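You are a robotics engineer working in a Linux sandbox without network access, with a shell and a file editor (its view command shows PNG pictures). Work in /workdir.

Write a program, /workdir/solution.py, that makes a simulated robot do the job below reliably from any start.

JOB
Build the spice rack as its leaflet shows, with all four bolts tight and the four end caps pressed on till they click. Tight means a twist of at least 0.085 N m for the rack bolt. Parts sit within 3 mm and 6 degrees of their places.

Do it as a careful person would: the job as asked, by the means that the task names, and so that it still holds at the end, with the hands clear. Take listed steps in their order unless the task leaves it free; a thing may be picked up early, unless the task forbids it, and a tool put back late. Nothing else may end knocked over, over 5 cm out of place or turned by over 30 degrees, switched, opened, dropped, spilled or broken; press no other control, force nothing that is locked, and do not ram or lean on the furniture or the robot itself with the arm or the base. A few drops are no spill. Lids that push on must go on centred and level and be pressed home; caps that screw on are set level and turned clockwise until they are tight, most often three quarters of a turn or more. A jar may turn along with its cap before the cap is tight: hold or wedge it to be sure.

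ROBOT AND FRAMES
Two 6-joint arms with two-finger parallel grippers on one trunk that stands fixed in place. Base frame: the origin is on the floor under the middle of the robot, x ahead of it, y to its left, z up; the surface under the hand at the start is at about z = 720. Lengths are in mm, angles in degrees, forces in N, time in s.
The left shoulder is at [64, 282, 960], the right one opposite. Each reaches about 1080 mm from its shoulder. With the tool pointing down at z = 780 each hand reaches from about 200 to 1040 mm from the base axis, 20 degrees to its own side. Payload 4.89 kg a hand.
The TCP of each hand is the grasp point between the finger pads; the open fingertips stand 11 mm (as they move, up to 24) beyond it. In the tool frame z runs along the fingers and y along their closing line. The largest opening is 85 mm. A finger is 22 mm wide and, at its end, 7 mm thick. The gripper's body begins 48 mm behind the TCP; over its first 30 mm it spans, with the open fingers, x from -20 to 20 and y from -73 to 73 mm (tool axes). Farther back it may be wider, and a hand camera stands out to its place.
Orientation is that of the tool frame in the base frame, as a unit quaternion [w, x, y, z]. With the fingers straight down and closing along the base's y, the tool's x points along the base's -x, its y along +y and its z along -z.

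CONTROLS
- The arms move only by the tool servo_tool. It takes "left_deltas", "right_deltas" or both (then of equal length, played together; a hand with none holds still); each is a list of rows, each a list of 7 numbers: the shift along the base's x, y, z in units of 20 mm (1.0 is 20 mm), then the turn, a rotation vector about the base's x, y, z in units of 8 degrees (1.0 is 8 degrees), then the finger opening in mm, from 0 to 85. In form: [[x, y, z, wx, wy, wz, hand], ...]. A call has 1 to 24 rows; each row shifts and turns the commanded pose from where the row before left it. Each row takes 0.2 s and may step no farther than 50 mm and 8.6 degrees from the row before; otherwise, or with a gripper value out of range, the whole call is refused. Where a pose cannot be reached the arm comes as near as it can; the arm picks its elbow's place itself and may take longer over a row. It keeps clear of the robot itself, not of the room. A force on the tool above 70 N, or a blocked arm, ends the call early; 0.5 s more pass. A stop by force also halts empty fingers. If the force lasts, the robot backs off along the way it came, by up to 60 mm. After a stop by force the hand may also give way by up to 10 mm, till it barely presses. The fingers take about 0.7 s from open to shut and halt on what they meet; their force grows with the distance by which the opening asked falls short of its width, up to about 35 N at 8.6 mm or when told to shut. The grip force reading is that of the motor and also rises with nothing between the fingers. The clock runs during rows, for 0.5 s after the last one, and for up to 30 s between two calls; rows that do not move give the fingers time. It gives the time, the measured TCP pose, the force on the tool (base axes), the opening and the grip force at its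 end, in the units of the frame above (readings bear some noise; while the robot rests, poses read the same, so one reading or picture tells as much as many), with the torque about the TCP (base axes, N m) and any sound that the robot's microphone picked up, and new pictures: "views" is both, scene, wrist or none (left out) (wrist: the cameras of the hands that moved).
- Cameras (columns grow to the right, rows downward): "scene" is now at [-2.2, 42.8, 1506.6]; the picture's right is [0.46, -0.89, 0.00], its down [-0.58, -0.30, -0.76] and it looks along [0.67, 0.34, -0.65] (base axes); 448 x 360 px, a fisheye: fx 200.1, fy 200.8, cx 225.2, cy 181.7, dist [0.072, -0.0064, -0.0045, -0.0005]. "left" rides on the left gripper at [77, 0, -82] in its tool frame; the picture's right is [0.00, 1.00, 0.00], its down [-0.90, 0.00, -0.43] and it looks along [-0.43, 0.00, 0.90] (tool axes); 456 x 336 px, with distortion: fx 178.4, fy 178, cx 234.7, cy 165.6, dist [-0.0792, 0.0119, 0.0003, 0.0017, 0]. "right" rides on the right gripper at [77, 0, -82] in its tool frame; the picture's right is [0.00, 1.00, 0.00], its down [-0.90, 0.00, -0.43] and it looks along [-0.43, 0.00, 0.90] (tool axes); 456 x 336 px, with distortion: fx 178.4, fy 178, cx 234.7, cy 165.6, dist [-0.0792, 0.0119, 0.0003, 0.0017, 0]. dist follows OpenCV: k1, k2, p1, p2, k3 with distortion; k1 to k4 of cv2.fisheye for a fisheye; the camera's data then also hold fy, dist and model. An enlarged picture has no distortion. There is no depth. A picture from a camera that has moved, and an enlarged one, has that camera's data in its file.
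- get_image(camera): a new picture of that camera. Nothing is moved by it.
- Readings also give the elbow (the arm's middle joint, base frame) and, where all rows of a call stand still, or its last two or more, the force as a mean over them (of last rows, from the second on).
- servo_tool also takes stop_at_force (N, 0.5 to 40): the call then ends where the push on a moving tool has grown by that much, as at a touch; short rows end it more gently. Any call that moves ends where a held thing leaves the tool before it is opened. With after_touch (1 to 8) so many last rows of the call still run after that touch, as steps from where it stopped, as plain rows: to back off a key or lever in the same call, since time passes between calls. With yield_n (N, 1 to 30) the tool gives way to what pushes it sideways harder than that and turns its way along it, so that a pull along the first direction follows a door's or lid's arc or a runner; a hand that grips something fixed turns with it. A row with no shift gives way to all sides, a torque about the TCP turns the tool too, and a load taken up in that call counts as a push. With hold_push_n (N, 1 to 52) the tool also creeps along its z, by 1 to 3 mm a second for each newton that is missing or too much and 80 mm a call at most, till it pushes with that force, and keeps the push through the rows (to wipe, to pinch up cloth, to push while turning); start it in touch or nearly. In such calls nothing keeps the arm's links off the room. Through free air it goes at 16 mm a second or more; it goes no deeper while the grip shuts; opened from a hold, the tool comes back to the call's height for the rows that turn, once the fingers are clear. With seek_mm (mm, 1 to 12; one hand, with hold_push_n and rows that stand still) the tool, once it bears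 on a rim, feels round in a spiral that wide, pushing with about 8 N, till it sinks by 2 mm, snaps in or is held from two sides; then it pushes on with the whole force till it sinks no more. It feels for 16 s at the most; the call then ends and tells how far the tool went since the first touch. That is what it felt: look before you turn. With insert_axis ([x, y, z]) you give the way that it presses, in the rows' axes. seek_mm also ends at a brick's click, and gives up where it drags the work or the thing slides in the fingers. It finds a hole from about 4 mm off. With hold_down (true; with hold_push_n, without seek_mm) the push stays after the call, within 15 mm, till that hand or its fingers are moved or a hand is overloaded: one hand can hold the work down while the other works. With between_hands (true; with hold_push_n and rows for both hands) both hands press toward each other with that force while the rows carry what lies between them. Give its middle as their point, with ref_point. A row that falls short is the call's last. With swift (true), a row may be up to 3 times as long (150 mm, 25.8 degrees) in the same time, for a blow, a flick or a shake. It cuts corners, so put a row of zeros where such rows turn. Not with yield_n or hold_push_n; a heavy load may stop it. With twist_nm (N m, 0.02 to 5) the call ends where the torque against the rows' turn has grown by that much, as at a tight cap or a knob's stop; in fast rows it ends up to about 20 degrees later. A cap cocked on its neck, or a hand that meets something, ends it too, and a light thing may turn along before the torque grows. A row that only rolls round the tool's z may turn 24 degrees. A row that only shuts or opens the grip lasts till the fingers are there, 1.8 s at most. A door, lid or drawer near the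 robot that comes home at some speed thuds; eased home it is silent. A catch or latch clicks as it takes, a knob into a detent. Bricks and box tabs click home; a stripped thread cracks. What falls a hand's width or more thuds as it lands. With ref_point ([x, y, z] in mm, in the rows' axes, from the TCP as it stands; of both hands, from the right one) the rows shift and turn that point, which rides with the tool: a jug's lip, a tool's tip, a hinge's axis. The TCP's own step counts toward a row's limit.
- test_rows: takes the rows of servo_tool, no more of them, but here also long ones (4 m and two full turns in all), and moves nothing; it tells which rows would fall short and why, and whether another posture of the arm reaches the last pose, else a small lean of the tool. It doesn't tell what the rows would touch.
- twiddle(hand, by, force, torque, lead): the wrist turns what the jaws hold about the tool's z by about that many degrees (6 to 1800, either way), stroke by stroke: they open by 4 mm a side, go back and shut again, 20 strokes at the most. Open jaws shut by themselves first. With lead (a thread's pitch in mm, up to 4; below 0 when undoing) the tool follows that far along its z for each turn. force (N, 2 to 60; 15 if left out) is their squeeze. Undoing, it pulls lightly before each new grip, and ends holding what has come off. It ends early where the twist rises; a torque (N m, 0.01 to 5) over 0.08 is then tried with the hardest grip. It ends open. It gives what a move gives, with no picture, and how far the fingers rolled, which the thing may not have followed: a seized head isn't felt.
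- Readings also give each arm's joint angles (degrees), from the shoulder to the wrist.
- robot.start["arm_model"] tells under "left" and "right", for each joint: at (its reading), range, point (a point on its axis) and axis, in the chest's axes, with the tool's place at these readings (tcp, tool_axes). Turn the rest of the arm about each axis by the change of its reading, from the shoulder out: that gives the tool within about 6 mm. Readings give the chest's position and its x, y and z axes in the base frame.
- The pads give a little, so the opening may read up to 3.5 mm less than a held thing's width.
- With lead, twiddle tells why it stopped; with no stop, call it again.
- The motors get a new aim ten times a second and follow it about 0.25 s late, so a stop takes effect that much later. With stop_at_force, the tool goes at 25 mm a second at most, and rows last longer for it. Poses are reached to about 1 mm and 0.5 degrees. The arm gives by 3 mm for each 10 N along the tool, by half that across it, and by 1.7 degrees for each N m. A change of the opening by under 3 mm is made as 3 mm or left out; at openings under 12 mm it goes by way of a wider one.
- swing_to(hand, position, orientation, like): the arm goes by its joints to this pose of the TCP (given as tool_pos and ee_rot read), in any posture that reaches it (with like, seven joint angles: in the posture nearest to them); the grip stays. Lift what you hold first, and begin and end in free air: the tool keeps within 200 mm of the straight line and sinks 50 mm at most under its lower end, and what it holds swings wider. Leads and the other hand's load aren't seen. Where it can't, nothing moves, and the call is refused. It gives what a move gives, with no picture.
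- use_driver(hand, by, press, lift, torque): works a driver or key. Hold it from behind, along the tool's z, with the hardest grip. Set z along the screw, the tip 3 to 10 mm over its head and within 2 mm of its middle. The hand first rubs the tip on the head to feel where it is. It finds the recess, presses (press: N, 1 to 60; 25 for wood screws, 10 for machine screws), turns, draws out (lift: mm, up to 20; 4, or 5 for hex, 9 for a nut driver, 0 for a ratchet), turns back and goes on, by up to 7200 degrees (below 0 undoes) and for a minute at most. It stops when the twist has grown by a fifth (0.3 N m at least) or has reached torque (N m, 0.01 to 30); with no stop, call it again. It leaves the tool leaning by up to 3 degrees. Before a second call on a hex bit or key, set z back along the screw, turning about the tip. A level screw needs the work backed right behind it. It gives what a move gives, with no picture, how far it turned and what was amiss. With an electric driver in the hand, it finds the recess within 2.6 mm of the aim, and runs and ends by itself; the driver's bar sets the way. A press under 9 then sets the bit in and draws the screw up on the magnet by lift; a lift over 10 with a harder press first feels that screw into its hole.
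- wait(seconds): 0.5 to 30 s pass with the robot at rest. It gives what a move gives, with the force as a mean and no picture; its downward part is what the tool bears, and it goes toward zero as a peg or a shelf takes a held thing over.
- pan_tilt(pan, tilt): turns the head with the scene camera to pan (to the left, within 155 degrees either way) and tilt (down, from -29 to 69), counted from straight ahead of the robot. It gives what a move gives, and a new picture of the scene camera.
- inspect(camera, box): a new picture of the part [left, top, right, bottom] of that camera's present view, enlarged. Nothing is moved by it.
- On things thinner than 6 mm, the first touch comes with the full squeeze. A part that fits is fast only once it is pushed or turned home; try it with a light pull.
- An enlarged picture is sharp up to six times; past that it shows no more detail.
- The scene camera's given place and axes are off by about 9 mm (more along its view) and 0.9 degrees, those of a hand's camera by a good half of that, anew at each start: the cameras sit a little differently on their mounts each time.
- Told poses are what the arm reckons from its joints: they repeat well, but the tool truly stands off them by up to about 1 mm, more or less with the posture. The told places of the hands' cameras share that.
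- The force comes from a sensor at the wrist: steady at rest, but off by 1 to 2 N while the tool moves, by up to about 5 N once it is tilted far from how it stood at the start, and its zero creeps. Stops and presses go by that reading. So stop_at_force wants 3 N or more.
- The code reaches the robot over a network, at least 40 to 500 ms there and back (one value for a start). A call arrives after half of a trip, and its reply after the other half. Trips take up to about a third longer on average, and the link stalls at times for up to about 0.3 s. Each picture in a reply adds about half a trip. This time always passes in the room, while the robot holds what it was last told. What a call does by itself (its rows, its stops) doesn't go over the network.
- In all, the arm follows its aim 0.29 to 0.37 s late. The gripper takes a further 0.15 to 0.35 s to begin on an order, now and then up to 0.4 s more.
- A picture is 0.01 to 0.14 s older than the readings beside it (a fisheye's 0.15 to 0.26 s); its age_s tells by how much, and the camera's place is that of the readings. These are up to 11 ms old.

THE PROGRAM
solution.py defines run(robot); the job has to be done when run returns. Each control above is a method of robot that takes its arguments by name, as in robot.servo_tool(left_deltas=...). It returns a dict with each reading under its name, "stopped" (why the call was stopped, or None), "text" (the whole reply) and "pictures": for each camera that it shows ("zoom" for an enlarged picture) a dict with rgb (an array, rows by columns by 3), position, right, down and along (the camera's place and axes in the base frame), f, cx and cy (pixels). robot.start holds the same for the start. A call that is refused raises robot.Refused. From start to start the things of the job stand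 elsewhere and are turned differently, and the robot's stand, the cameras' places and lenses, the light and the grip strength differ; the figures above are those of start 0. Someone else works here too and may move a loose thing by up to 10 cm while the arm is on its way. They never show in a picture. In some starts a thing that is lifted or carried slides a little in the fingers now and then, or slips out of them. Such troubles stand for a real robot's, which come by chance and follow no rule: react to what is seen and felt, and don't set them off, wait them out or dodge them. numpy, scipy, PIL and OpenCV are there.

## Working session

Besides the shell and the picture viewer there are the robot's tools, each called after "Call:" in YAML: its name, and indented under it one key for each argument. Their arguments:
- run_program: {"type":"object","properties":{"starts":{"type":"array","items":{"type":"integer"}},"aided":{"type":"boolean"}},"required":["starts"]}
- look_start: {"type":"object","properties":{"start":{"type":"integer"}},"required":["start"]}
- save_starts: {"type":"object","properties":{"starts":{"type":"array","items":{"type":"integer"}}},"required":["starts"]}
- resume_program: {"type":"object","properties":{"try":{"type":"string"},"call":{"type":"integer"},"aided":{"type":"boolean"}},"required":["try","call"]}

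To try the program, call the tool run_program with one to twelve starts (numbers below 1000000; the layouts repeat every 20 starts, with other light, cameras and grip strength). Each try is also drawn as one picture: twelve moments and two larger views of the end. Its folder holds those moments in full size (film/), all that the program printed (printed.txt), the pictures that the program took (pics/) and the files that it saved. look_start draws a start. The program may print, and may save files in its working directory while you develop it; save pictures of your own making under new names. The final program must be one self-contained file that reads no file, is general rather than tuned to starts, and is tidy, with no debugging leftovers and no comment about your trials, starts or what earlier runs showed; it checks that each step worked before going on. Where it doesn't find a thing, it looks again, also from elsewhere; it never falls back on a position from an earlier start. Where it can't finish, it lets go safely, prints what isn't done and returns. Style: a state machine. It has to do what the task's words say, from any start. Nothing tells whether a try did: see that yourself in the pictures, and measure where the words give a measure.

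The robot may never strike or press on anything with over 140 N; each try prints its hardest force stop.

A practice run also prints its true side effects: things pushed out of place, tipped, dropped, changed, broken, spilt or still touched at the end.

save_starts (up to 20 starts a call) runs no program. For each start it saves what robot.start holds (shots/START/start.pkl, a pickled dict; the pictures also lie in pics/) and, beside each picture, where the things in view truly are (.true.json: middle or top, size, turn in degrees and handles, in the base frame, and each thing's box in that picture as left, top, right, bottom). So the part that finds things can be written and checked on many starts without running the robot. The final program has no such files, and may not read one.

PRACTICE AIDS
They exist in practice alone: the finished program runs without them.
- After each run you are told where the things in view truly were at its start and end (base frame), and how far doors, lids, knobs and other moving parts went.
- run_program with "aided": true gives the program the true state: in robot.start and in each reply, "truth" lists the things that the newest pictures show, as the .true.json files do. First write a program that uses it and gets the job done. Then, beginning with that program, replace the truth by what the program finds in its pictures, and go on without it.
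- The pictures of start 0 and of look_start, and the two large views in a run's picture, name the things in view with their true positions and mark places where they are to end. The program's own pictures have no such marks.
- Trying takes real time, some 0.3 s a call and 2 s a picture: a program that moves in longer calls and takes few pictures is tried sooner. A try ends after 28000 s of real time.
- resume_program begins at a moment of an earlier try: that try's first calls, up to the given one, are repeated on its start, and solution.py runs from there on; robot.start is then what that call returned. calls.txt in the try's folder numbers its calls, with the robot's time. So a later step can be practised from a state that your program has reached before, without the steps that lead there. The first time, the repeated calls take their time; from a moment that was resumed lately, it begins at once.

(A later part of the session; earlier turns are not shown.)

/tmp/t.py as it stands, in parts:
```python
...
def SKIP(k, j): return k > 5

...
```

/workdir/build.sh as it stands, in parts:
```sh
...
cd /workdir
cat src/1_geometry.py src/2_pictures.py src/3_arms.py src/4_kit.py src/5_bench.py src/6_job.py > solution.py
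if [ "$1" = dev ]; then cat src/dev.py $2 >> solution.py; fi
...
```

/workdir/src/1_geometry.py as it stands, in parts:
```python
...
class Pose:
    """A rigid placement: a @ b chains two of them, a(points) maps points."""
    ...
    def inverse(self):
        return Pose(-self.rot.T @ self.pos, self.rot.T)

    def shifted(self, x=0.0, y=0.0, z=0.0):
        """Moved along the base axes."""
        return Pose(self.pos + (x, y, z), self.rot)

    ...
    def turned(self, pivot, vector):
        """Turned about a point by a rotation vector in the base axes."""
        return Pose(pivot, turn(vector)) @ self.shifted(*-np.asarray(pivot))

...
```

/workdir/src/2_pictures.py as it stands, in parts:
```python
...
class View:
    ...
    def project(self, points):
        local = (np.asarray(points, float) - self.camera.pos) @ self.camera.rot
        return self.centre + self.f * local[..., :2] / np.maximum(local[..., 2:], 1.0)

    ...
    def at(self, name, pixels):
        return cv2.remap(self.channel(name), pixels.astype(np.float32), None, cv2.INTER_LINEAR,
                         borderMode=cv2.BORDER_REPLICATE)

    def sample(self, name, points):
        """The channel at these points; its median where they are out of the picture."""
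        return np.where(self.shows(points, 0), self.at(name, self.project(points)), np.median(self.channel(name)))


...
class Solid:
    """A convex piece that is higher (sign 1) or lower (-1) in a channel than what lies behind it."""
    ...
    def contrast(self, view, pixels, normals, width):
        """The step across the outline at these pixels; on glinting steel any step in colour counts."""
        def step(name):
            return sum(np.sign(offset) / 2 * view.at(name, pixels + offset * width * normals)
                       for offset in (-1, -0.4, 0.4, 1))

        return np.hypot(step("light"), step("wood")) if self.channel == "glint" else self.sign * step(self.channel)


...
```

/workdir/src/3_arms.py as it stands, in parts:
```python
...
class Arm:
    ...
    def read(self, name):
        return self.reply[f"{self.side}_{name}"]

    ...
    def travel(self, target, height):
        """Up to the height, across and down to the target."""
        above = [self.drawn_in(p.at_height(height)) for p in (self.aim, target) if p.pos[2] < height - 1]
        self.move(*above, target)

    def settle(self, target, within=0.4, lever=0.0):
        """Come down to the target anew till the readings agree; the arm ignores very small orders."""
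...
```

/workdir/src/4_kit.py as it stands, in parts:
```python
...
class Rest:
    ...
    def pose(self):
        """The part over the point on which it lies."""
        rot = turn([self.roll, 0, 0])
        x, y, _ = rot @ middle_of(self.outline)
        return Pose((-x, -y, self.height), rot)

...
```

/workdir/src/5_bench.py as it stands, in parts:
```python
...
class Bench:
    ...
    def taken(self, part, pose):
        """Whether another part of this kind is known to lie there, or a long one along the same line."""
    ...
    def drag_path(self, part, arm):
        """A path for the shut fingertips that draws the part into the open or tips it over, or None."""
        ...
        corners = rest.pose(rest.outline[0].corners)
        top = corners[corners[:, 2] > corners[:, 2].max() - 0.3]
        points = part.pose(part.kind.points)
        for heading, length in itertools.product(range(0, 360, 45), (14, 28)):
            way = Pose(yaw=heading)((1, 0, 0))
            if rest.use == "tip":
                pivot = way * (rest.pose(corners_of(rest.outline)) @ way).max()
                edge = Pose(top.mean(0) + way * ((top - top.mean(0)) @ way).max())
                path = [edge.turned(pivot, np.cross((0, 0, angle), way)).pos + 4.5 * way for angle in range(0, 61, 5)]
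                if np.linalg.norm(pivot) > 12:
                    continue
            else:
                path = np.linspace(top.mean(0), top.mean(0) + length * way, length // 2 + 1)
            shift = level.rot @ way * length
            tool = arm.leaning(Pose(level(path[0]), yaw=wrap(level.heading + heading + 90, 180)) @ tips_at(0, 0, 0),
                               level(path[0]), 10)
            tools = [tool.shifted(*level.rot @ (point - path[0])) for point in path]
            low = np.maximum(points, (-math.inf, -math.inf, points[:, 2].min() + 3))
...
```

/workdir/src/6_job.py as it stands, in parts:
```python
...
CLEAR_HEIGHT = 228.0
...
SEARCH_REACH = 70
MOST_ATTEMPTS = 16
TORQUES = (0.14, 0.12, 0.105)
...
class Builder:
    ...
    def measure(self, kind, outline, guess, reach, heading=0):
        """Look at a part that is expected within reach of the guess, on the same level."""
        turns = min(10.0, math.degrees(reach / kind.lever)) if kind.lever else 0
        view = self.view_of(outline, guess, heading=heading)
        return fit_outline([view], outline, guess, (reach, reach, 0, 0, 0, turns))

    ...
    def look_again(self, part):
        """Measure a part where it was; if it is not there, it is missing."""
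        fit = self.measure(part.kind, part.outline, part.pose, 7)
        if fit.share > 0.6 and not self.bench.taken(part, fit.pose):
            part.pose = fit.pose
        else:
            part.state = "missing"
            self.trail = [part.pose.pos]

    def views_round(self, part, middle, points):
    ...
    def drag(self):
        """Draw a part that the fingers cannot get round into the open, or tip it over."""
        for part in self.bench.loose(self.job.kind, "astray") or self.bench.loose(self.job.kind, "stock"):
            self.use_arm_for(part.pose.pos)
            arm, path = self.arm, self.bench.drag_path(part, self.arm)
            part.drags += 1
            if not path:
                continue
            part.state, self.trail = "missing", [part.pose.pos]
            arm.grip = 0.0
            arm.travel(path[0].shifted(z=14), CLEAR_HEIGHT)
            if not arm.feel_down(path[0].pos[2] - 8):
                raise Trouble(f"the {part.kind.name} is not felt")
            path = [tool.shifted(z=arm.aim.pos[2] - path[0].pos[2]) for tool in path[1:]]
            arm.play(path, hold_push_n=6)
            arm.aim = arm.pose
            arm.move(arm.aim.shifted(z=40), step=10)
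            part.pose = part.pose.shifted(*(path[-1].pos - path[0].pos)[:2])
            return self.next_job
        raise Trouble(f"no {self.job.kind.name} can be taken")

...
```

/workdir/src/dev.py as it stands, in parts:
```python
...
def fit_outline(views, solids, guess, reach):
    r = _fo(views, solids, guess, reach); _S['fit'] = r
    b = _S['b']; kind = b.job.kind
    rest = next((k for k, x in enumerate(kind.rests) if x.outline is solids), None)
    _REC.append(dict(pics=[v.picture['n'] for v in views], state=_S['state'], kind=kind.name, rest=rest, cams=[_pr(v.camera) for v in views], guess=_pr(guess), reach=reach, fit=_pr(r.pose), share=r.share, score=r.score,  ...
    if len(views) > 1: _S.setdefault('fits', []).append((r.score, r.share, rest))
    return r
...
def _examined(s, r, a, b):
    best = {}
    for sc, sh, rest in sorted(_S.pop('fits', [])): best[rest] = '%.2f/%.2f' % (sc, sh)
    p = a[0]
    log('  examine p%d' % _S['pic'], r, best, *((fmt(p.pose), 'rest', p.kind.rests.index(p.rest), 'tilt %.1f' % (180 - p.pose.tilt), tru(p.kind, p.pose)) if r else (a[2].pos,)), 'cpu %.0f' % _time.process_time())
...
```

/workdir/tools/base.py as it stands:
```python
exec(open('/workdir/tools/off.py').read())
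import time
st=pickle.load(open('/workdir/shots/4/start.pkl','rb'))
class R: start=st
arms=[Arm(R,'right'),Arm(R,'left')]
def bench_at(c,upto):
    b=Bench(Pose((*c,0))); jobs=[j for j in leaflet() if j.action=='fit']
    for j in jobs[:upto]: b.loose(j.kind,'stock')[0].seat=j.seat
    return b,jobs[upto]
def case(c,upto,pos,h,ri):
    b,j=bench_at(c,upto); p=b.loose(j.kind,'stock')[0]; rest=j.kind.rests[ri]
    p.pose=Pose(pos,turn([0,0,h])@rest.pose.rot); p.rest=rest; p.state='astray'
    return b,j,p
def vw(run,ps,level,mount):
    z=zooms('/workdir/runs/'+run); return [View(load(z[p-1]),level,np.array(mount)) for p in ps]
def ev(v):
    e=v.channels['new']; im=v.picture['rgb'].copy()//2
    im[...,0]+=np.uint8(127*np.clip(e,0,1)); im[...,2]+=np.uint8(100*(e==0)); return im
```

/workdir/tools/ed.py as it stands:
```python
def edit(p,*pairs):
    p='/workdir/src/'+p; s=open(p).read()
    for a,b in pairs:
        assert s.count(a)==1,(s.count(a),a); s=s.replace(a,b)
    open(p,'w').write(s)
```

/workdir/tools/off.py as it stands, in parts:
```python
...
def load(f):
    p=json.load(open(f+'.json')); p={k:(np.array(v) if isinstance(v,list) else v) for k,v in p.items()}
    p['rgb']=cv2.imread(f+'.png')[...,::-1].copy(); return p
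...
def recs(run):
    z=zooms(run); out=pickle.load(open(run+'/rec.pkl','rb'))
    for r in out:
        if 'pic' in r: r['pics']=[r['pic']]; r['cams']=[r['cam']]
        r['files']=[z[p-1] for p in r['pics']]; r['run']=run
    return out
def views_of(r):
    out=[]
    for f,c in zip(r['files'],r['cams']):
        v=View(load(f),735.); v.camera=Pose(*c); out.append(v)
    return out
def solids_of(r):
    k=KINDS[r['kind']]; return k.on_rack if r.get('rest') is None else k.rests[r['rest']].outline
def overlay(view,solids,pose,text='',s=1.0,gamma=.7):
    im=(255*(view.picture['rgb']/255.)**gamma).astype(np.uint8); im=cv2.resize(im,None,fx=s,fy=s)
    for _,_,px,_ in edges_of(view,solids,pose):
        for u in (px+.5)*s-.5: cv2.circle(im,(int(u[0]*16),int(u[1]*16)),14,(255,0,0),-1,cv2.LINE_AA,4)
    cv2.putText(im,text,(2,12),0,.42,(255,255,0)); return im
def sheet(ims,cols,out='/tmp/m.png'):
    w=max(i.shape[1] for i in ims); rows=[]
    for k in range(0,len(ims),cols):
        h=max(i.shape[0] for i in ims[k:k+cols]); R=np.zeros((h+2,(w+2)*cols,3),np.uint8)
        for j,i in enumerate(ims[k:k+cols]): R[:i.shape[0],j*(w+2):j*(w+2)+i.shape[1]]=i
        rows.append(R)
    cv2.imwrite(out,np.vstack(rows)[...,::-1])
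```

View /tmp/m1.png

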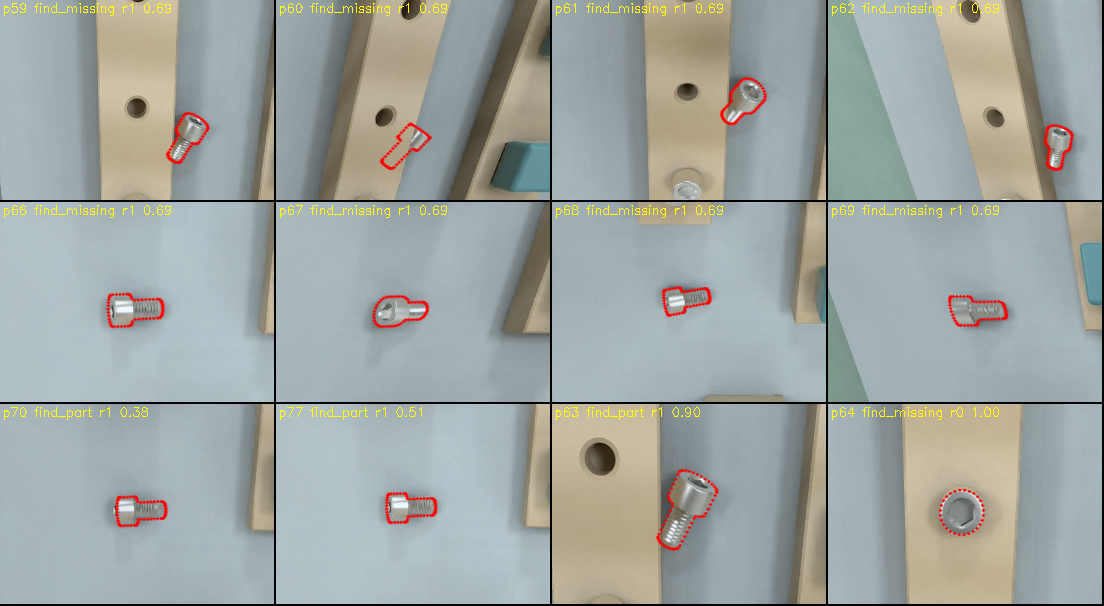

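View /tmp/m2.png

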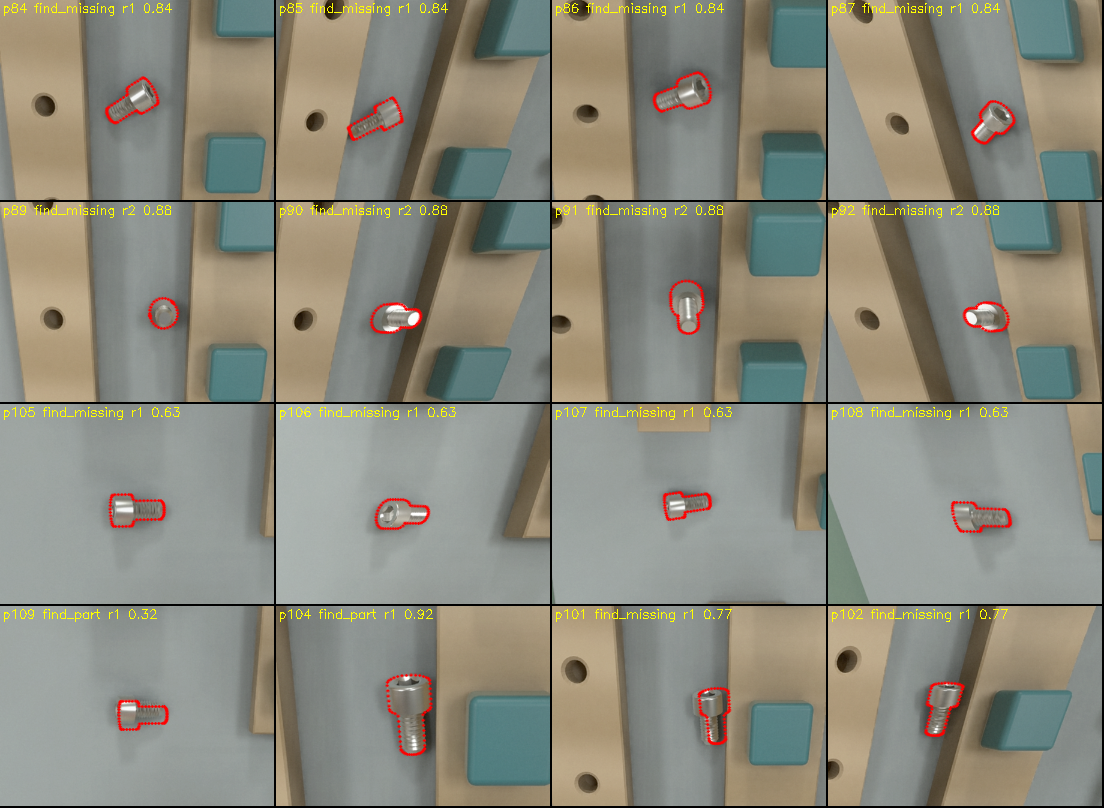

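```bash
cd /workdir && ls runs/030_start58 && sed -n 322,356p runs/030_start58/calls.txt | cut -c1-260; ls runs/030_start58/pics | sed -n 1,5p; grep -n "mount\|board" runs/030_start58/log.txt
```

```text
calls.txt
film
film.png
log.txt
pics
printed.txt
rec.pkl
solution.py
322 600.1 s servo_tool
323 600.2 s inspect
324 603.7 s servo_tool
325 603.8 s inspect
326 612.2 s servo_tool
327 616.1 s servo_tool
328 619.2 s servo_tool
329 620.9 s servo_tool
330 622.1 s servo_tool
331 626.9 s servo_tool
332 626.9 s inspect
333 630.1 s servo_tool
334 630.2 s inspect
335 633.6 s servo_tool
336 633.7 s inspect
337 637.1 s servo_tool
338 637.2 s inspect
339 645.6 s servo_tool
340 649.5 s servo_tool
341 652.7 s servo_tool
342 654.5 s servo_tool
343 655.7 s servo_tool
344 660.4 s servo_tool
345 660.5 s inspect
346 663.7 s servo_tool
347 663.8 s inspect
348 667.1 s servo_tool
349 667.2 s inspect
350 670.6 s servo_tool
351 670.7 s inspect
352 678.7 s servo_tool
353 681.9 s servo_tool
354 685.1 s servo_tool
355 686.8 s servo_tool
356 688.0 s servo_tool
000_left.json
000_left.png
000_right.json
000_right.png
000_scene.json
1:   9 #4 board [811.08 -27.22   0.  ] h2.00 0.66
3:  41 #23   mount left [-2.8  -3.32 -0.42 -0.35  0.91  0.07] level 735.30 [821.93 -21.98   0.  ] h2.00
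46: 305 #162   mount right [ 2.1  -1.3  -6.25 -0.22 -0.1  -0.33] level 735.30 [809.36 -19.77   0.  ] h-0.04
```

```bash
cd /workdir && for d in runs/0{2[0-9],30}_*; do n=$(grep -c "examine" $d/log.txt 2>/dev/null); [ "${n:-0}" -gt 0 ] && echo $d $n $(grep -E "^ *[0-9]+ #[0-9]+ (JOB fit bolt|  examine)" $d/log.txt | awk '/JOB/{k=$5} /examine/{c++} END{print c}'); done; cat /tmp/de.py | head -40
```

```text
runs/026_start9 1 1
runs/027_start17 51 51
runs/028_start24 38 38
runs/028_start32 74 74
runs/029_start21 31 31
runs/029_start35 16 16
runs/030_start42 7 7
runs/030_start58 11 11
exec(open('/workdir/tools/base.py').read())
ims=[]
for run,ps,lv,mt,c,upto,k,mid in (('029_start21',(17,26,32,22),735.3,[0.99,0.08,-3.32,0.27,0.08,0.32],(659.8,-20.1),0,0,(600,110,20)),('029_start35',(74,76,78,84),735.2,[3.74,-1.12,-2.65,-0.4,-0.52,0.04],(760.1,79.8),3,5,(770,0,20))):
    b,j=bench_at(c,upto); p=b.parts[k]; p.state='missing'; V=vw(run,ps,lv,mt); t=time.time()
    fit,rest=b.identify_large(p,V,np.array(mid),110)
    print(fit.pose(p.kind.centre)+(0,0,735),Rotation.from_matrix(fit.pose.rot).as_euler('xyz',degrees=True),fit.share,fit.score,rest.roll,'%.1fs'%(time.time()-t))
    ims+=[overlay(v,rest.outline,fit.pose,'',.8) for v in V]
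sheet(ims,4)
```

```bash
cd /workdir && cat > /tmp/a.py <<'E'
exec(open('/workdir/tools/base.py').read())
b,j,p=case((809.36,-19.77),9,(684.56,-346.97,0),-146.3,2)
print(j.kind.name)
for d in range(4):
    p.drags=d; path=b.drag_path(p,arms[0])
    t=[x((0,0,24)) for x in path]
    print(d,'tip0',t[0]-p.pose.pos,'end',t[-1]-p.pose.pos,'yaw %.0f tilt %.0f'%(path[0].yaw,path[0].tilt))
E
python3 /tmp/a.py; ls runs/030_start58/film; python3 -c "
import json;print(json.load(open('/workdir/runs/030_start58/pics/000_right.json')))"
```

```text
bolt
0 tip0 [ 6.85 -1.37 17.  ] end [22.5  -4.5  10.65] yaw 79 tilt 0
1 tip0 [ 6.85 -1.37 17.  ] end [22.5  -4.5  10.65] yaw 79 tilt 0
2 tip0 [ 6.85 -1.37 17.  ] end [22.5  -4.5  10.65] yaw 79 tilt 0
3 tip0 [ 6.85 -1.37 17.  ] end [22.5  -4.5  10.65] yaw 79 tilt 0
00_0s.png
01_31s.png
02_62s.png
03_101s.png
04_134s.png
05_194s.png
06_244s.png
07_342s.png
08_424s.png
09_585s.png
10_685s.png
11_789s.png
{'position': [610.1, -350.3, 1096.7], 'right': [0.0001, 1.0, -0.0026], 'down': [0.902, 0.0011, 0.4318], 'along': [0.4318, -0.0023, -0.902], 'f': 178.4, 'cx': 234.7, 'cy': 165.6, 'fy': 178.0, 'dist': [-0.0792, 0.0119, 0.0003, 0.0017, 0], 'model': 'radial', 'age_s': 0.104}
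```

```bash
cd /workdir && cat > /tmp/bf.py <<'E'
exec(open('/workdir/tools/base.py').read())
rows=[];ims=[]
for run in sorted(glob.glob('/workdir/runs/02[4-9]_*')+glob.glob('/workdir/runs/030_*')):
    if not os.path.exists(run+'/rec.pkl'): continue
    try: R=recs(run)
    except Exception as e: print(run,e); continue
    groups={}
    for r in R:
        if r.get('kind')=='bolt' and len(r['pics'])>1: groups.setdefault(tuple(r['pics']),[]).append(r)
    for ps,g in groups.items():
        r=max(g,key=lambda r:r['score'])
        if r['rest'] is None: continue
        V=views_of(r); pose=Pose(*r['fit']); S=solids_of(r)
        pts=pose([(x,y,z) for x in (-1.5,0,1.5) for y in (-1.5,0,1.5) for z in np.linspace(-15,-2,8)])
        f=lambda n:np.array([v.sample(n,pts[None]).mean() for v in V])
        print(len(ims),os.path.basename(run),ps[-1],'r',r['rest'],'%.2f/%.2f'%(r['score'],r['share']),'wood',f('wood'),'glint',f('glint'),'light',f('light'))
        v=V[0]; im=overlay(v,S,pose,'',1.); c=v.project(pose((0,0,-8))).astype(int); im=np.pad(im,((70,70),(70,70),(0,0)))[c[1]:c[1]+140,c[0]:c[0]+140].copy()
        cv2.putText(im,str(len(ims)),(2,12),0,.45,(255,255,0)); ims.append(im)
sheet(ims,8)
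E
python3 /tmp/bf.py
```

```text
0 028_start24 57 r 1 0.92/0.50 wood [0.33 0.33 0.32 0.31] glint [0.06 0.05 0.06 0.05] light [0.7  0.74 0.66 0.72]
1 028_start24 62 r 1 0.81/0.38 wood [0.34 0.3  0.34 0.31] glint [0.05 0.05 0.03 0.05] light [0.71 0.67 0.69 0.71]
2 028_start24 67 r 2 0.99/0.58 wood [0.15 0.28 0.17] glint [0.18 0.1  0.06] light [0.73 0.74 0.64]
3 028_start24 69 r 1 0.80/0.53 wood [0.03 0.05] glint [0.09 0.09] light [0.76 0.79]
4 028_start24 73 r 2 1.03/0.70 wood [0.09 0.21 0.14 0.18] glint [0.19 0.16 0.08 0.16] light [0.79 0.83 0.67 0.79]
5 028_start24 86 r 1 0.84/0.40 wood [0.34 0.29 0.31 0.32] glint [0.06 0.04 0.04 0.07] light [0.72 0.69 0.64 0.74]
6 028_start24 91 r 1 0.84/0.43 wood [0.33 0.31 0.32 0.32] glint [0.06 0.04 0.05 0.06] light [0.68 0.69 0.66 0.73]
7 028_start24 95 r 1 0.81/0.39 wood [0.33 0.3  0.34 0.3 ] glint [0.05 0.05 0.04 0.05] light [0.7  0.68 0.69 0.68]
8 028_start24 99 r 1 0.84/0.42 wood [0.35 0.3  0.32 0.32] glint [0.06 0.04 0.05 0.06] light [0.74 0.67 0.66 0.74]
9 028_start24 103 r 1 1.19/0.79 wood [0.1  0.09 0.11 0.17] glint [0.17 0.2  0.1  0.11] light [0.76 0.76 0.69 0.69]
10 028_start24 112 r 2 1.08/0.61 wood [0.1  0.34 0.17 0.32] glint [0.22 0.05 0.13 0.06] light [0.88 0.7  0.7  0.73]
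11 028_start24 117 r 2 1.12/0.74 wood [0.09 0.22 0.14 0.28] glint [0.2  0.15 0.13 0.1 ] light [0.88 0.83 0.73 0.8 ]
12 028_start24 120 r 1 1.24/0.81 wood [0.1 0.1 0.1] glint [0.16 0.1  0.13] light [0.75 0.75 0.72]
13 028_start24 124 r 1 1.22/0.81 wood [0.09 0.1  0.1  0.15] glint [0.17 0.1  0.13 0.13] light [0.75 0.74 0.7  0.67]
14 028_start32 66 r 0 1.78/1.00 wood [0.1  0.2  0.28 0.22] glint [0.04 0.08 0.05 0.08] light [0.66 0.82 0.69 0.8 ]
15 028_start32 80 r 0 1.82/1.00 wood [0.09 0.22 0.27 0.22] glint [0.03 0.07 0.05 0.08] light [0.64 0.81 0.64 0.81]
16 028_start32 93 r 1 0.83/0.54 wood [0.16 0.11 0.18 0.22] glint [0.1  0.08 0.08 0.11] light [0.61 0.6  0.54 0.67]
17 028_start32 98 r 1 0.74/0.41 wood [0.36 0.33 0.34 0.36] glint [0.03 0.04 0.03 0.04] light [0.66 0.63 0.62 0.7 ]
18 028_start32 102 r 1 0.75/0.42 wood [0.35 0.35 0.34 0.35] glint [0.03 0.04 0.03 0.03] light [0.67 0.67 0.63 0.71]
19 028_start32 106 r 1 0.74/0.44 wood [0.38 0.34 0.36 0.34] glint [0.03 0.03 0.02 0.03] light [0.68 0.66 0.65 0.66]
20 028_start32 110 r 1 1.05/0.74 wood [0.12 0.13 0.19 0.16] glint [0.12 0.1  0.08 0.12] light [0.75 0.73 0.66 0.71]
21 028_start32 117 r 1 1.09/0.72 wood [0.12 0.13 0.14 0.12] glint [0.11 0.12 0.12 0.12] light [0.69 0.67 0.85 0.69]
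22 028_start32 121 r 1 0.96/0.74 wood [0.1  0.13 0.15 0.13] glint [0.11 0.08 0.06 0.12] light [0.79 0.7  0.65 0.77]
23 028_start32 125 r 1 0.89/0.77 wood [0.1  0.13 0.15 0.13] glint [0.15 0.07 0.06 0.12] light [0.78 0.67 0.64 0.76]
24 028_start32 135 r 1 1.03/0.66 wood [0.12 0.13 0.13 0.11] glint [0.14 0.11 0.09 0.12] light [0.73 0.65 0.85 0.71]
25 028_start32 139 r 1 0.73/0.42 wood [0.12 0.07] glint [0.13 0.01] light [0.75 0.45]
26 028_start32 141 r 1 0.79/0.40 wood [0.05 0.04] glint [0.04 0.08] light [0.4  0.44]
27 028_start32 147 r 1 0.88/0.55 wood [0.32 0.32 0.37 0.32] glint [0.01 0.02 0.04 0.03] light [0.75 0.71 0.74 0.75]
28 028_start32 152 r 1 1.02/0.70 wood [0.13 0.14 0.13 0.12] glint [0.1  0.09 0.09 0.12] light [0.71 0.75 0.8  0.7 ]
29 028_start32 156 r 1 1.07/0.68 wood [0.11 0.13 0.14 0.11] glint [0.13 0.12 0.09 0.13] light [0.72 0.7  0.83 0.7 ]
30 028_start32 160 r 2 0.85/0.45 wood [0.1  0.07 0.08 0.08] glint [0.08 0.09 0.07 0.08] light [0.82 0.48 0.52 0.5 ]
31 028_start32 164 r 2 0.89/0.46 wood [0.1  0.07 0.08 0.08] glint [0.09 0.09 0.07 0.08] light [0.77 0.49 0.55 0.52]
32 028_start32 167 r 1 0.59/0.32 wood [0.05 0.04 0.05] glint [0.06 0.03 0.05] light [0.32 0.35 0.33]
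33 028_start32 170 r 1 0.67/0.37 wood [0.06 0.02 0.18] glint [0.07 0.01 0.08] light [0.36 0.75 0.45]
34 028_start32 173 r 1 0.55/0.27 wood [0.04 0.06] glint [0.05 0.04] light [0.35 0.32]
35 028_start32 178 r 1 0.41/0.28 wood [0.02 0.02 0.02 0.02] glint [0.02 0.01 0.01 0.01] light [0.62 0.71 0.63 0.62]
36 028_start32 180 r 2 0.61/0.25 wood [0.04 0.06] glint [0.03 0.03] light [0.36 0.32]
37 028_start32 184 r 1 0.56/0.46 wood [0.08 0.1  0.09 0.08] glint [0.05 0.09 0.03 0.03] light [0.71 0.75 0.74 0.76]
38 028_start32 188 r 1 0.71/0.42 wood [0.07 0.16 0.06] glint [0.07 0.03 0.05] light [0.5  0.39 0.4 ]
39 028_start32 190 r 0 0.37/0.25 wood [0.04 0.13] glint [0.01 0.01] light [0.52 0.38]
40 028_start32 192 r 1 0.76/0.51 wood [0.27 0.36] glint [0.06 0.03] light [0.66 0.7 ]
41 028_start32 194 r 1 0.78/0.51 wood [0.28 0.36] glint [0.06 0.03] light [0.68 0.73]
42 028_start32 197 r 1 0.98/0.58 wood [0.33 0.39 0.34] glint [0.01 0.04 0.02] light [0.72 0.71 0.68]
43 028_start32 200 r 1 0.80/0.54 wood [0.31 0.33 0.35] glint [0.06 0.03 0.02] light [0.72 0.74 0.72]
44 028_start32 205 r 1 0.63/0.42 wood [0.07 0.08 0.12 0.09] glint [0.12 0.13 0.04 0.03] light [0.75 0.81 0.73 0.72]
45 028_start32 207 r 1 0.77/0.46 wood [0.07 0.07] glint [0.08 0.06] light [0.74 0.77]
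46 028_start32 211 r 1 0.61/0.39 wood [0.07 0.06 0.09 0.06] glint [0.07 0.06 0.04 0.13] light [0.74 0.76 0.73 0.8 ]
47 028_start32 214 r 1 1.12/0.71 wood [0.29 0.32] glint [0.09 0.08] light [0.76 0.73]
48 028_start32 220 r 1 1.04/0.69 wood [0.3  0.29 0.31] glint [0.07 0.08 0.03] light [0.73 0.72 0.65]
49 028_start32 225 r 1 0.61/0.46 wood [0.07 0.06 0.1  0.11] glint [0.1  0.11 0.04 0.05] light [0.81 0.85 0.77 0.74]
50 028_start32 228 r 1 0.71/0.51 wood [0.07 0.06 0.11] glint [0.09 0.1  0.04] light [0.81 0.82 0.7 ]
51 028_start32 234 r 2 1.03/0.70 wood [0.17 0.26 0.21 0.33] glint [0.16 0.13 0.08 0.08] light [0.77 0.83 0.73 0.75]
52 030_start42 62 r 1 0.98/0.69 wood [0.04 0.2  0.08 0.02] glint [0.17 0.06 0.1  0.13] light [0.71 0.72 0.69 0.74]
53 030_start42 69 r 1 0.84/0.69 wood [-0.01 -0.02 -0.02  0.  ] glint [0.12 0.1  0.15 0.09] light [0.76 0.77 0.74 0.68]
54 030_start42 76 r 1 0.81/0.66 wood [-0.   -0.02 -0.02 -0.  ] glint [0.12 0.1  0.14 0.09] light [0.75 0.77 0.75 0.71]
55 030_start42 83 r 1 0.84/0.69 wood [-0.01 -0.01 -0.02  0.  ] glint [0.12 0.1  0.14 0.09] light [0.72 0.76 0.75 0.72]
56 030_start42 90 r 1 0.83/0.70 wood [-0.   -0.01 -0.03  0.  ] glint [0.11 0.1  0.14 0.08] light [0.74 0.75 0.74 0.72]
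57 030_start42 97 r 1 0.81/0.67 wood [-0.   -0.02 -0.03  0.  ] glint [0.11 0.1  0.13 0.08] light [0.71 0.76 0.72 0.7 ]
58 030_start42 104 r 1 0.84/0.69 wood [-0.   -0.02 -0.02  0.  ] glint [0.11 0.11 0.14 0.08] light [0.73 0.79 0.76 0.69]
59 030_start58 70 r 1 0.78/0.47 wood [0.32 0.29 0.32 0.31] glint [0.01 0.01 0.01 0.01] light [0.69 0.66 0.64 0.69]
60 030_start58 75 r 1 0.75/0.43 wood [0.29 0.27 0.27 0.29] glint [0.04 0.03 0.04 0.04] light [0.61 0.6  0.56 0.66]
61 030_start58 79 r 1 0.78/0.41 wood [0.3  0.26 0.29 0.28] glint [0.04 0.04 0.04 0.04] light [0.65 0.59 0.6  0.64]
62 030_start58 83 r 1 0.77/0.42 wood [0.28 0.27 0.29 0.28] glint [0.03 0.04 0.04 0.03] light [0.61 0.6  0.61 0.64]
63 030_start58 87 r 1 1.11/0.84 wood [0.08 0.12 0.07 0.09] glint [0.12 0.08 0.11 0.09] light [0.66 0.6  0.68 0.69]
64 030_start58 92 r 2 1.40/0.88 wood [0.08 0.09 0.07 0.08] glint [0.04 0.11 0.12 0.11] light [0.64 0.71 0.73 0.69]
65 030_start58 96 r 2 1.39/0.88 wood [0.06 0.09 0.07 0.07] glint [0.02 0.1  0.12 0.1 ] light [0.62 0.72 0.73 0.68]
66 030_start58 100 r 2 1.37/0.88 wood [0.06 0.08 0.07 0.08] glint [0.02 0.1  0.12 0.1 ] light [0.61 0.72 0.73 0.7 ]
67 030_start58 103 r 1 1.16/0.77 wood [0.14 0.11 0.15] glint [0.08 0.11 0.07] light [0.54 0.62 0.55]
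68 030_start58 108 r 1 0.76/0.63 wood [0.07 0.07 0.06 0.08] glint [0.11 0.11 0.14 0.06] light [0.67 0.75 0.69 0.64]
69 030_start58 113 r 1 0.78/0.67 wood [0.08 0.07 0.06 0.08] glint [0.12 0.1  0.14 0.08] light [0.7  0.72 0.69 0.65]
```

View /tmp/m.png

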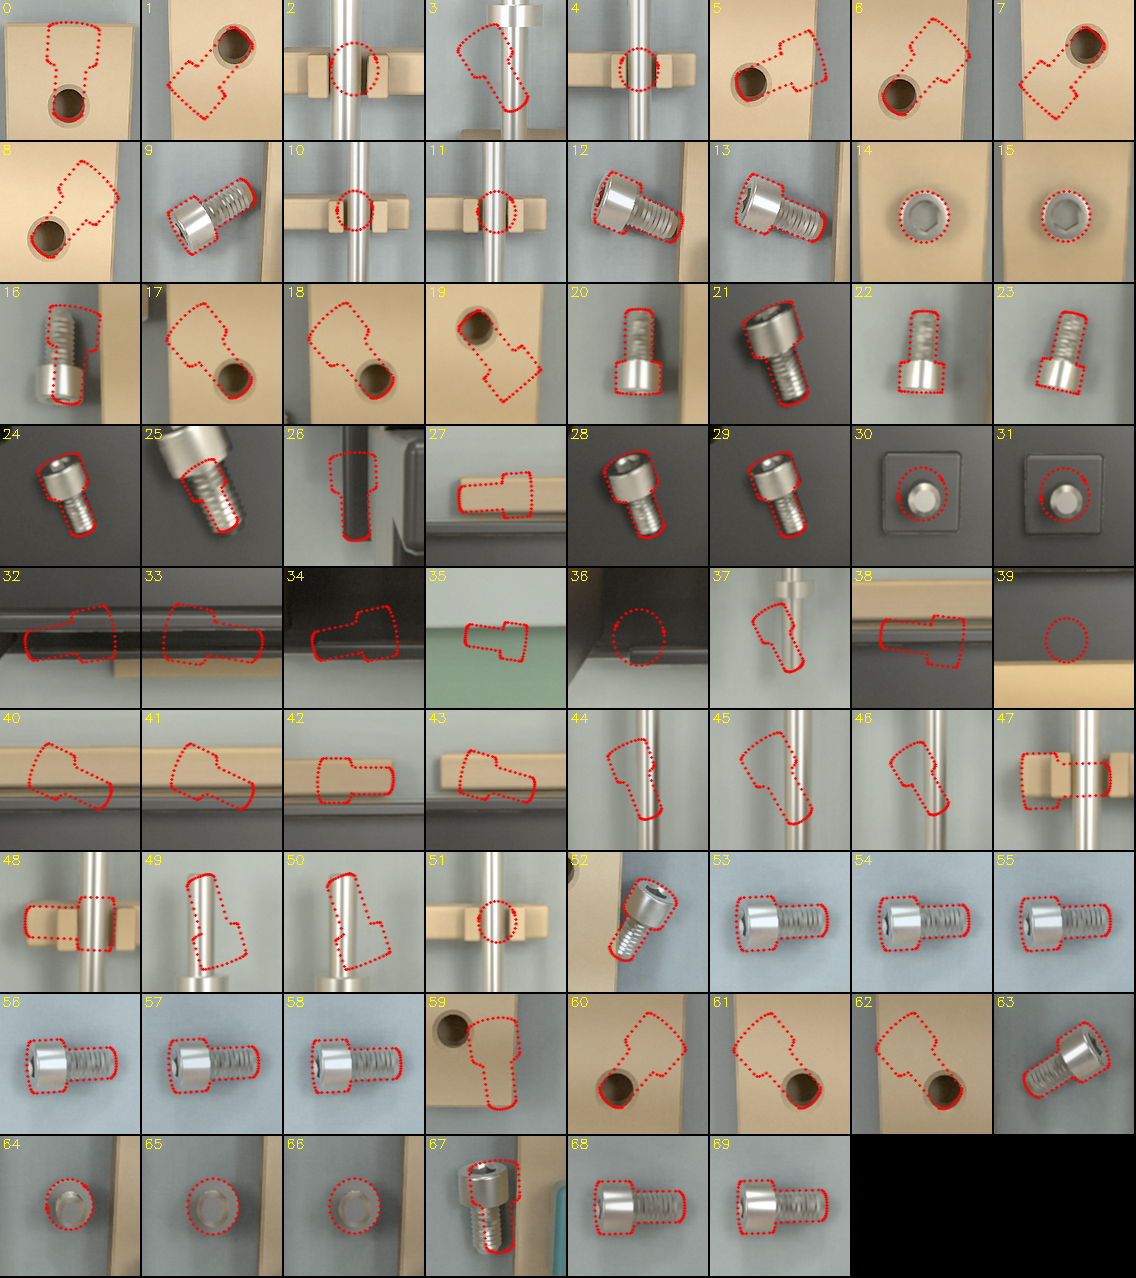

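```bash
cd /workdir && cat > /tmp/bf2.py <<'E'
exec(open('/workdir/tools/base.py').read())
D=[]
for run in sorted(glob.glob('/workdir/runs/02[4-9]_*')+glob.glob('/workdir/runs/030_*')):
    if not os.path.exists(run+'/rec.pkl'): continue
    R=recs(run); groups={}
    for r in R:
        if r.get('kind')=='bolt' and len(r['pics'])>1: groups.setdefault(tuple(r['pics']),[]).append(r)
    for ps,g in groups.items():
        r=max(g,key=lambda r:r['score'])
        if r['rest'] is not None: D.append((r,views_of(r)))
TRUE={9,12,13,20,21,22,23,24,28,29,*range(52,59),*range(63,70)}; SKIP={14,15,16,25,2,4,10,11,47,48,51}
def st(v,n,p,nr,offs,w): return sum(np.sign(o)*v.at(n,p+o*w*nr) for o in offs)/(len(offs)/2)
def mk(var):
    def contrast(self,view,pixels,normals,width):
        s=lambda n,offs=(-1,-.4,.4,1):st(view,n,pixels,normals,offs,width)
        base=np.hypot(s('light'),s('wood'))
        if var==0: return base
        if var==1: return 1.6*base
        if var==2: return np.maximum(base,np.hypot(s('light',(-1,2.5)),s('wood',(-1,2.5)))*.7)
        if var==3: return base+0.5*np.maximum(s('glint',(-3,2)),0)
        if var==4: return base+0.5*s('glint',(-3,2))
        if var==5: return base+s('glint',(-3,3))
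        if var==6: return np.hypot(base,0.5*view.at('glint',pixels+2*width*normals))
    return contrast
for var in range(7):
    Solid.contrast=mk(var); T=[];F=[];TS=[];FS=[];dd=[]
    for k,(r,V) in enumerate(D):
        if k in SKIP: continue
        f=fit_outline(V,solids_of(r),Pose(*r['fit']),(1.5,1.5,1.5,0,0,8))
        (T if k in TRUE else F).append((round(f.share+0.07*(len(V)-4),2),k)); (TS if k in TRUE else FS).append((round(f.score,2),k))
        if k in TRUE: dd.append(np.linalg.norm(f.pose.pos-r['fit'][0]))
    print(var,'share T',sorted(T)[:4],'F',sorted(F)[-4:],'| score T',sorted(TS)[:2],'F',sorted(FS)[-2:],'moved %.2f'%np.mean(dd))
E
python3 /tmp/bf2.py
```

```text
0 share T [(0.62, 68), (0.66, 24), (0.66, 54), (0.67, 69)] F [(0.49, 0), (0.49, 43), (0.51, 42), (0.55, 27)] | score T [(0.76, 68), (0.78, 69)] F [(0.92, 0), (0.98, 42)] moved 0.08
1 share T [(0.75, 52), (0.78, 29), (0.8, 67), (0.82, 24)] F [(0.54, 37), (0.54, 43), (0.58, 42), (0.61, 27)] | score T [(1.07, 68), (1.09, 69)] F [(1.17, 0), (1.28, 42)] moved 0.08
2 share T [(0.81, 52), (0.83, 67), (0.85, 69), (0.87, 28)] F [(0.55, 37), (0.6, 49), (0.61, 42), (0.67, 27)] | score T [(1.0, 68), (1.0, 69)] F [(1.17, 27), (1.22, 42)] moved 0.43
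3 share T [(0.78, 52), (0.79, 67), (0.8, 68), (0.84, 55)] F [(0.55, 31), (0.56, 49), (0.58, 27), (0.58, 42)] | score T [(1.02, 68), (1.06, 69)] F [(1.13, 42), (1.15, 31)] moved 0.14
4 share T [(0.72, 67), (0.78, 52), (0.79, 68), (0.84, 54)] F [(0.54, 27), (0.55, 0), (0.55, 49), (0.57, 42)] | score T [(1.01, 68), (1.06, 69)] F [(1.05, 30), (1.1, 31)] moved 0.15
5 share T [(0.8, 52), (0.8, 67), (0.87, 54), (0.89, 55)] F [(0.59, 42), (0.62, 49), (0.63, 30), (0.64, 27)] | score T [(1.2, 68), (1.27, 69)] F [(1.2, 31), (1.27, 3)] moved 0.40
6 share T [(0.78, 68), (0.8, 52), (0.81, 67), (0.82, 55)] F [(0.57, 49), (0.59, 43), (0.66, 27), (0.66, 42)] | score T [(0.91, 68), (0.95, 69)] F [(1.11, 3), (1.15, 42)] moved 0.16
```

```bash
cd /workdir && cp -r src old/src_030 && python3 - <<'E'
exec(open('/workdir/tools/ed.py').read())
edit('2_pictures.py',('''        """The step across the outline at these pixels; on glinting steel any step in colour counts."""
        def step(name):
            return sum(np.sign(offset) / 2 * view.at(name, pixels + offset * width * normals)
                       for offset in (-1, -0.4, 0.4, 1))

        return np.hypot(step("light"), step("wood")) if self.channel == "glint" else self.sign * step(self.channel)
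''','''        """The step across the outline at these pixels; on glinting steel any step in colour counts as well."""
        def step(name, offsets=(-1, -0.4, 0.4, 1)):
            return sum(np.sign(offset) / 2 * view.at(name, pixels + offset * width * normals) for offset in offsets)

        if self.channel == "glint":
            return np.hypot(step("light"), step("wood")) + np.maximum(step("glint", (-3, 2)), 0)
        return self.sign * step(self.channel)
'''))
edit('6_job.py',('MOST_ATTEMPTS = 16','MOST_ATTEMPTS = 30'),
('''        """Measure a part where it was; if it is not there, it is missing."""
        fit = self.measure(part.kind, part.outline, part.pose, 7)
        if fit.share > 0.6 and not self.bench.taken(part, fit.pose):
            part.pose = fit.pose
        else:
            part.state = "missing"
            self.trail = [part.pose.pos]
''','''        """Measure a part where it was; one from the stock that is not there is missing."""
        fit = self.measure(part.kind, part.outline, part.pose, 7 if part.state == "stock" else 2)
        if fit.share > 0.6 and not self.bench.taken(part, fit.pose):
            part.pose = fit.pose
        elif part.state == "stock":
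            part.state, self.trail = "missing", [part.pose.pos]
'''),
('''            arm.travel(path[0].shifted(z=14), CLEAR_HEIGHT)
''','''            arm.travel(path[0].shifted(z=14), CLEAR_HEIGHT)
            arm.settle(path[0].shifted(z=14))
'''))
edit('5_bench.py',('''                path = [edge.turned(pivot, np.cross((0, 0, angle), way)).pos + 4.5 * way for angle in range(0, 61, 5)]
''','''                path = [edge.turned(pivot, np.cross((0, 0, angle), way)).pos + way * 49 / length
                        for angle in range(0, 61, 5)]
'''))
E
grep -n "49 / length" -B8 -A6 src/5_bench.py
cat > /tmp/rc.py <<'E'
exec(open('/workdir/tools/base.py').read())
for run in sorted(glob.glob('/workdir/runs/030_*')):
    for r in recs(run):
        if r['kind']=='guard rod':
            f=fit_outline(views_of(r),solids_of(r),Pose(*r['guess']),r['reach'])
            d=Pose(*r['fit']).inverse()@f.pose
            print(run[-2:],r['state'],d.pos,'%.2f'%d.heading,'%.2f -> %.2f'%(r['share'],f.share))
E
python3 /tmp/rc.py
```

```text
242-        corners = rest.pose(rest.outline[0].corners)
243-        top = corners[corners[:, 2] > corners[:, 2].max() - 0.3]
244-        points = part.pose(part.kind.points)
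245-        for heading, length in itertools.product(range(0, 360, 45), (14, 28)):
246-            way = Pose(yaw=heading)((1, 0, 0))
247-            if rest.use == "tip":
248-                pivot = way * (rest.pose(corners_of(rest.outline)) @ way).max()
249-                edge = Pose(top.mean(0) + way * ((top - top.mean(0)) @ way).max())
250:                path = [edge.turned(pivot, np.cross((0, 0, angle), way)).pos + way * 49 / length
251-                        for angle in range(0, 61, 5)]
252-                if np.linalg.norm(pivot) > 12:
253-                    continue
254-            else:
255-                path = np.linspace(top.mean(0), top.mean(0) + length * way, length // 2 + 1)
256-            shift = level.rot @ way * length
40 find_part [-0.    0.05  0.  ] 0.02 0.94 -> 0.97
40 insert [ 0.01 -0.    0.  ] -0.00 0.98 -> 0.98
40 check_seat [0.13 0.32 0.  ] -0.14 0.91 -> 0.95
40 find_part [0.03 0.11 0.  ] -0.02 0.95 -> 0.97
40 insert [ 0.01 -0.    0.  ] 0.00 1.00 -> 1.00
40 check_seat [ 0.12 -0.09  0.  ] -0.23 0.93 -> 0.99
43 find_part [0.03 0.09 0.  ] -0.04 0.94 -> 0.97
43 insert [ 0.01 -0.   -0.  ] -0.00 0.93 -> 0.94
43 check_seat [-0.06  0.83  0.  ] -0.41 0.91 -> 0.98
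43 find_part [-0.08  0.08  0.  ] -0.01 0.96 -> 0.97
43 insert [0.01 0.   0.  ] 0.00 1.00 -> 1.00
43 insert [-0.19 -0.    0.  ] 0.00 0.88 -> 0.96
43 insert [-0.18 -0.   -0.  ] 0.00 0.96 -> 0.99
43 insert [-0.03  0.    0.  ] -0.00 0.98 -> 1.00
43 insert [0. 0. 0.] -0.00 0.98 -> 0.99
43 insert [-0. -0. -0.] -0.00 0.96 -> 0.99
43 insert [-0.06  0.    0.  ] -0.00 0.92 -> 0.98
43 insert [0. 0. 0.] -0.00 0.92 -> 0.99
43 insert [-0.06 -0.   -0.  ] -0.00 0.99 -> 0.99
43 check_seat [0.09 0.01 0.  ] -0.02 0.92 -> 0.97
46 find_part [-0.08  0.    0.  ] -0.00 0.96 -> 0.97
46 insert [-0.05  0.   -0.  ] -0.00 0.97 -> 0.97
46 check_seat [0.09 0.1  0.  ] -0.04 0.96 -> 0.96
46 find_part [-0.   -0.03  0.  ] -0.00 0.96 -> 0.98
46 insert [ 0.01 -0.   -0.  ] 0.00 1.00 -> 1.00
46 check_seat [0.34 0.   0.  ] 0.01 0.95 -> 0.97
49 find_part [0.   0.07 0.  ] -0.01 0.94 -> 0.98
49 insert [ 0.03 -0.   -0.  ] -0.00 0.96 -> 0.97
49 insert [-0.08 -0.   -0.  ] 0.00 0.95 -> 0.95
49 insert [0.01 0.   0.  ] -0.00 0.86 -> 0.93
49 check_seat [ 0.07 -0.04  0.  ] -0.11 0.90 -> 0.97
49 find_part [-0.02  0.15  0.  ] 0.05 0.95 -> 0.97
49 insert [-0.01 -0.    0.  ] -0.00 0.90 -> 0.96
49 check_seat [-0.   -0.03  0.  ] -0.00 0.94 -> 0.97
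```

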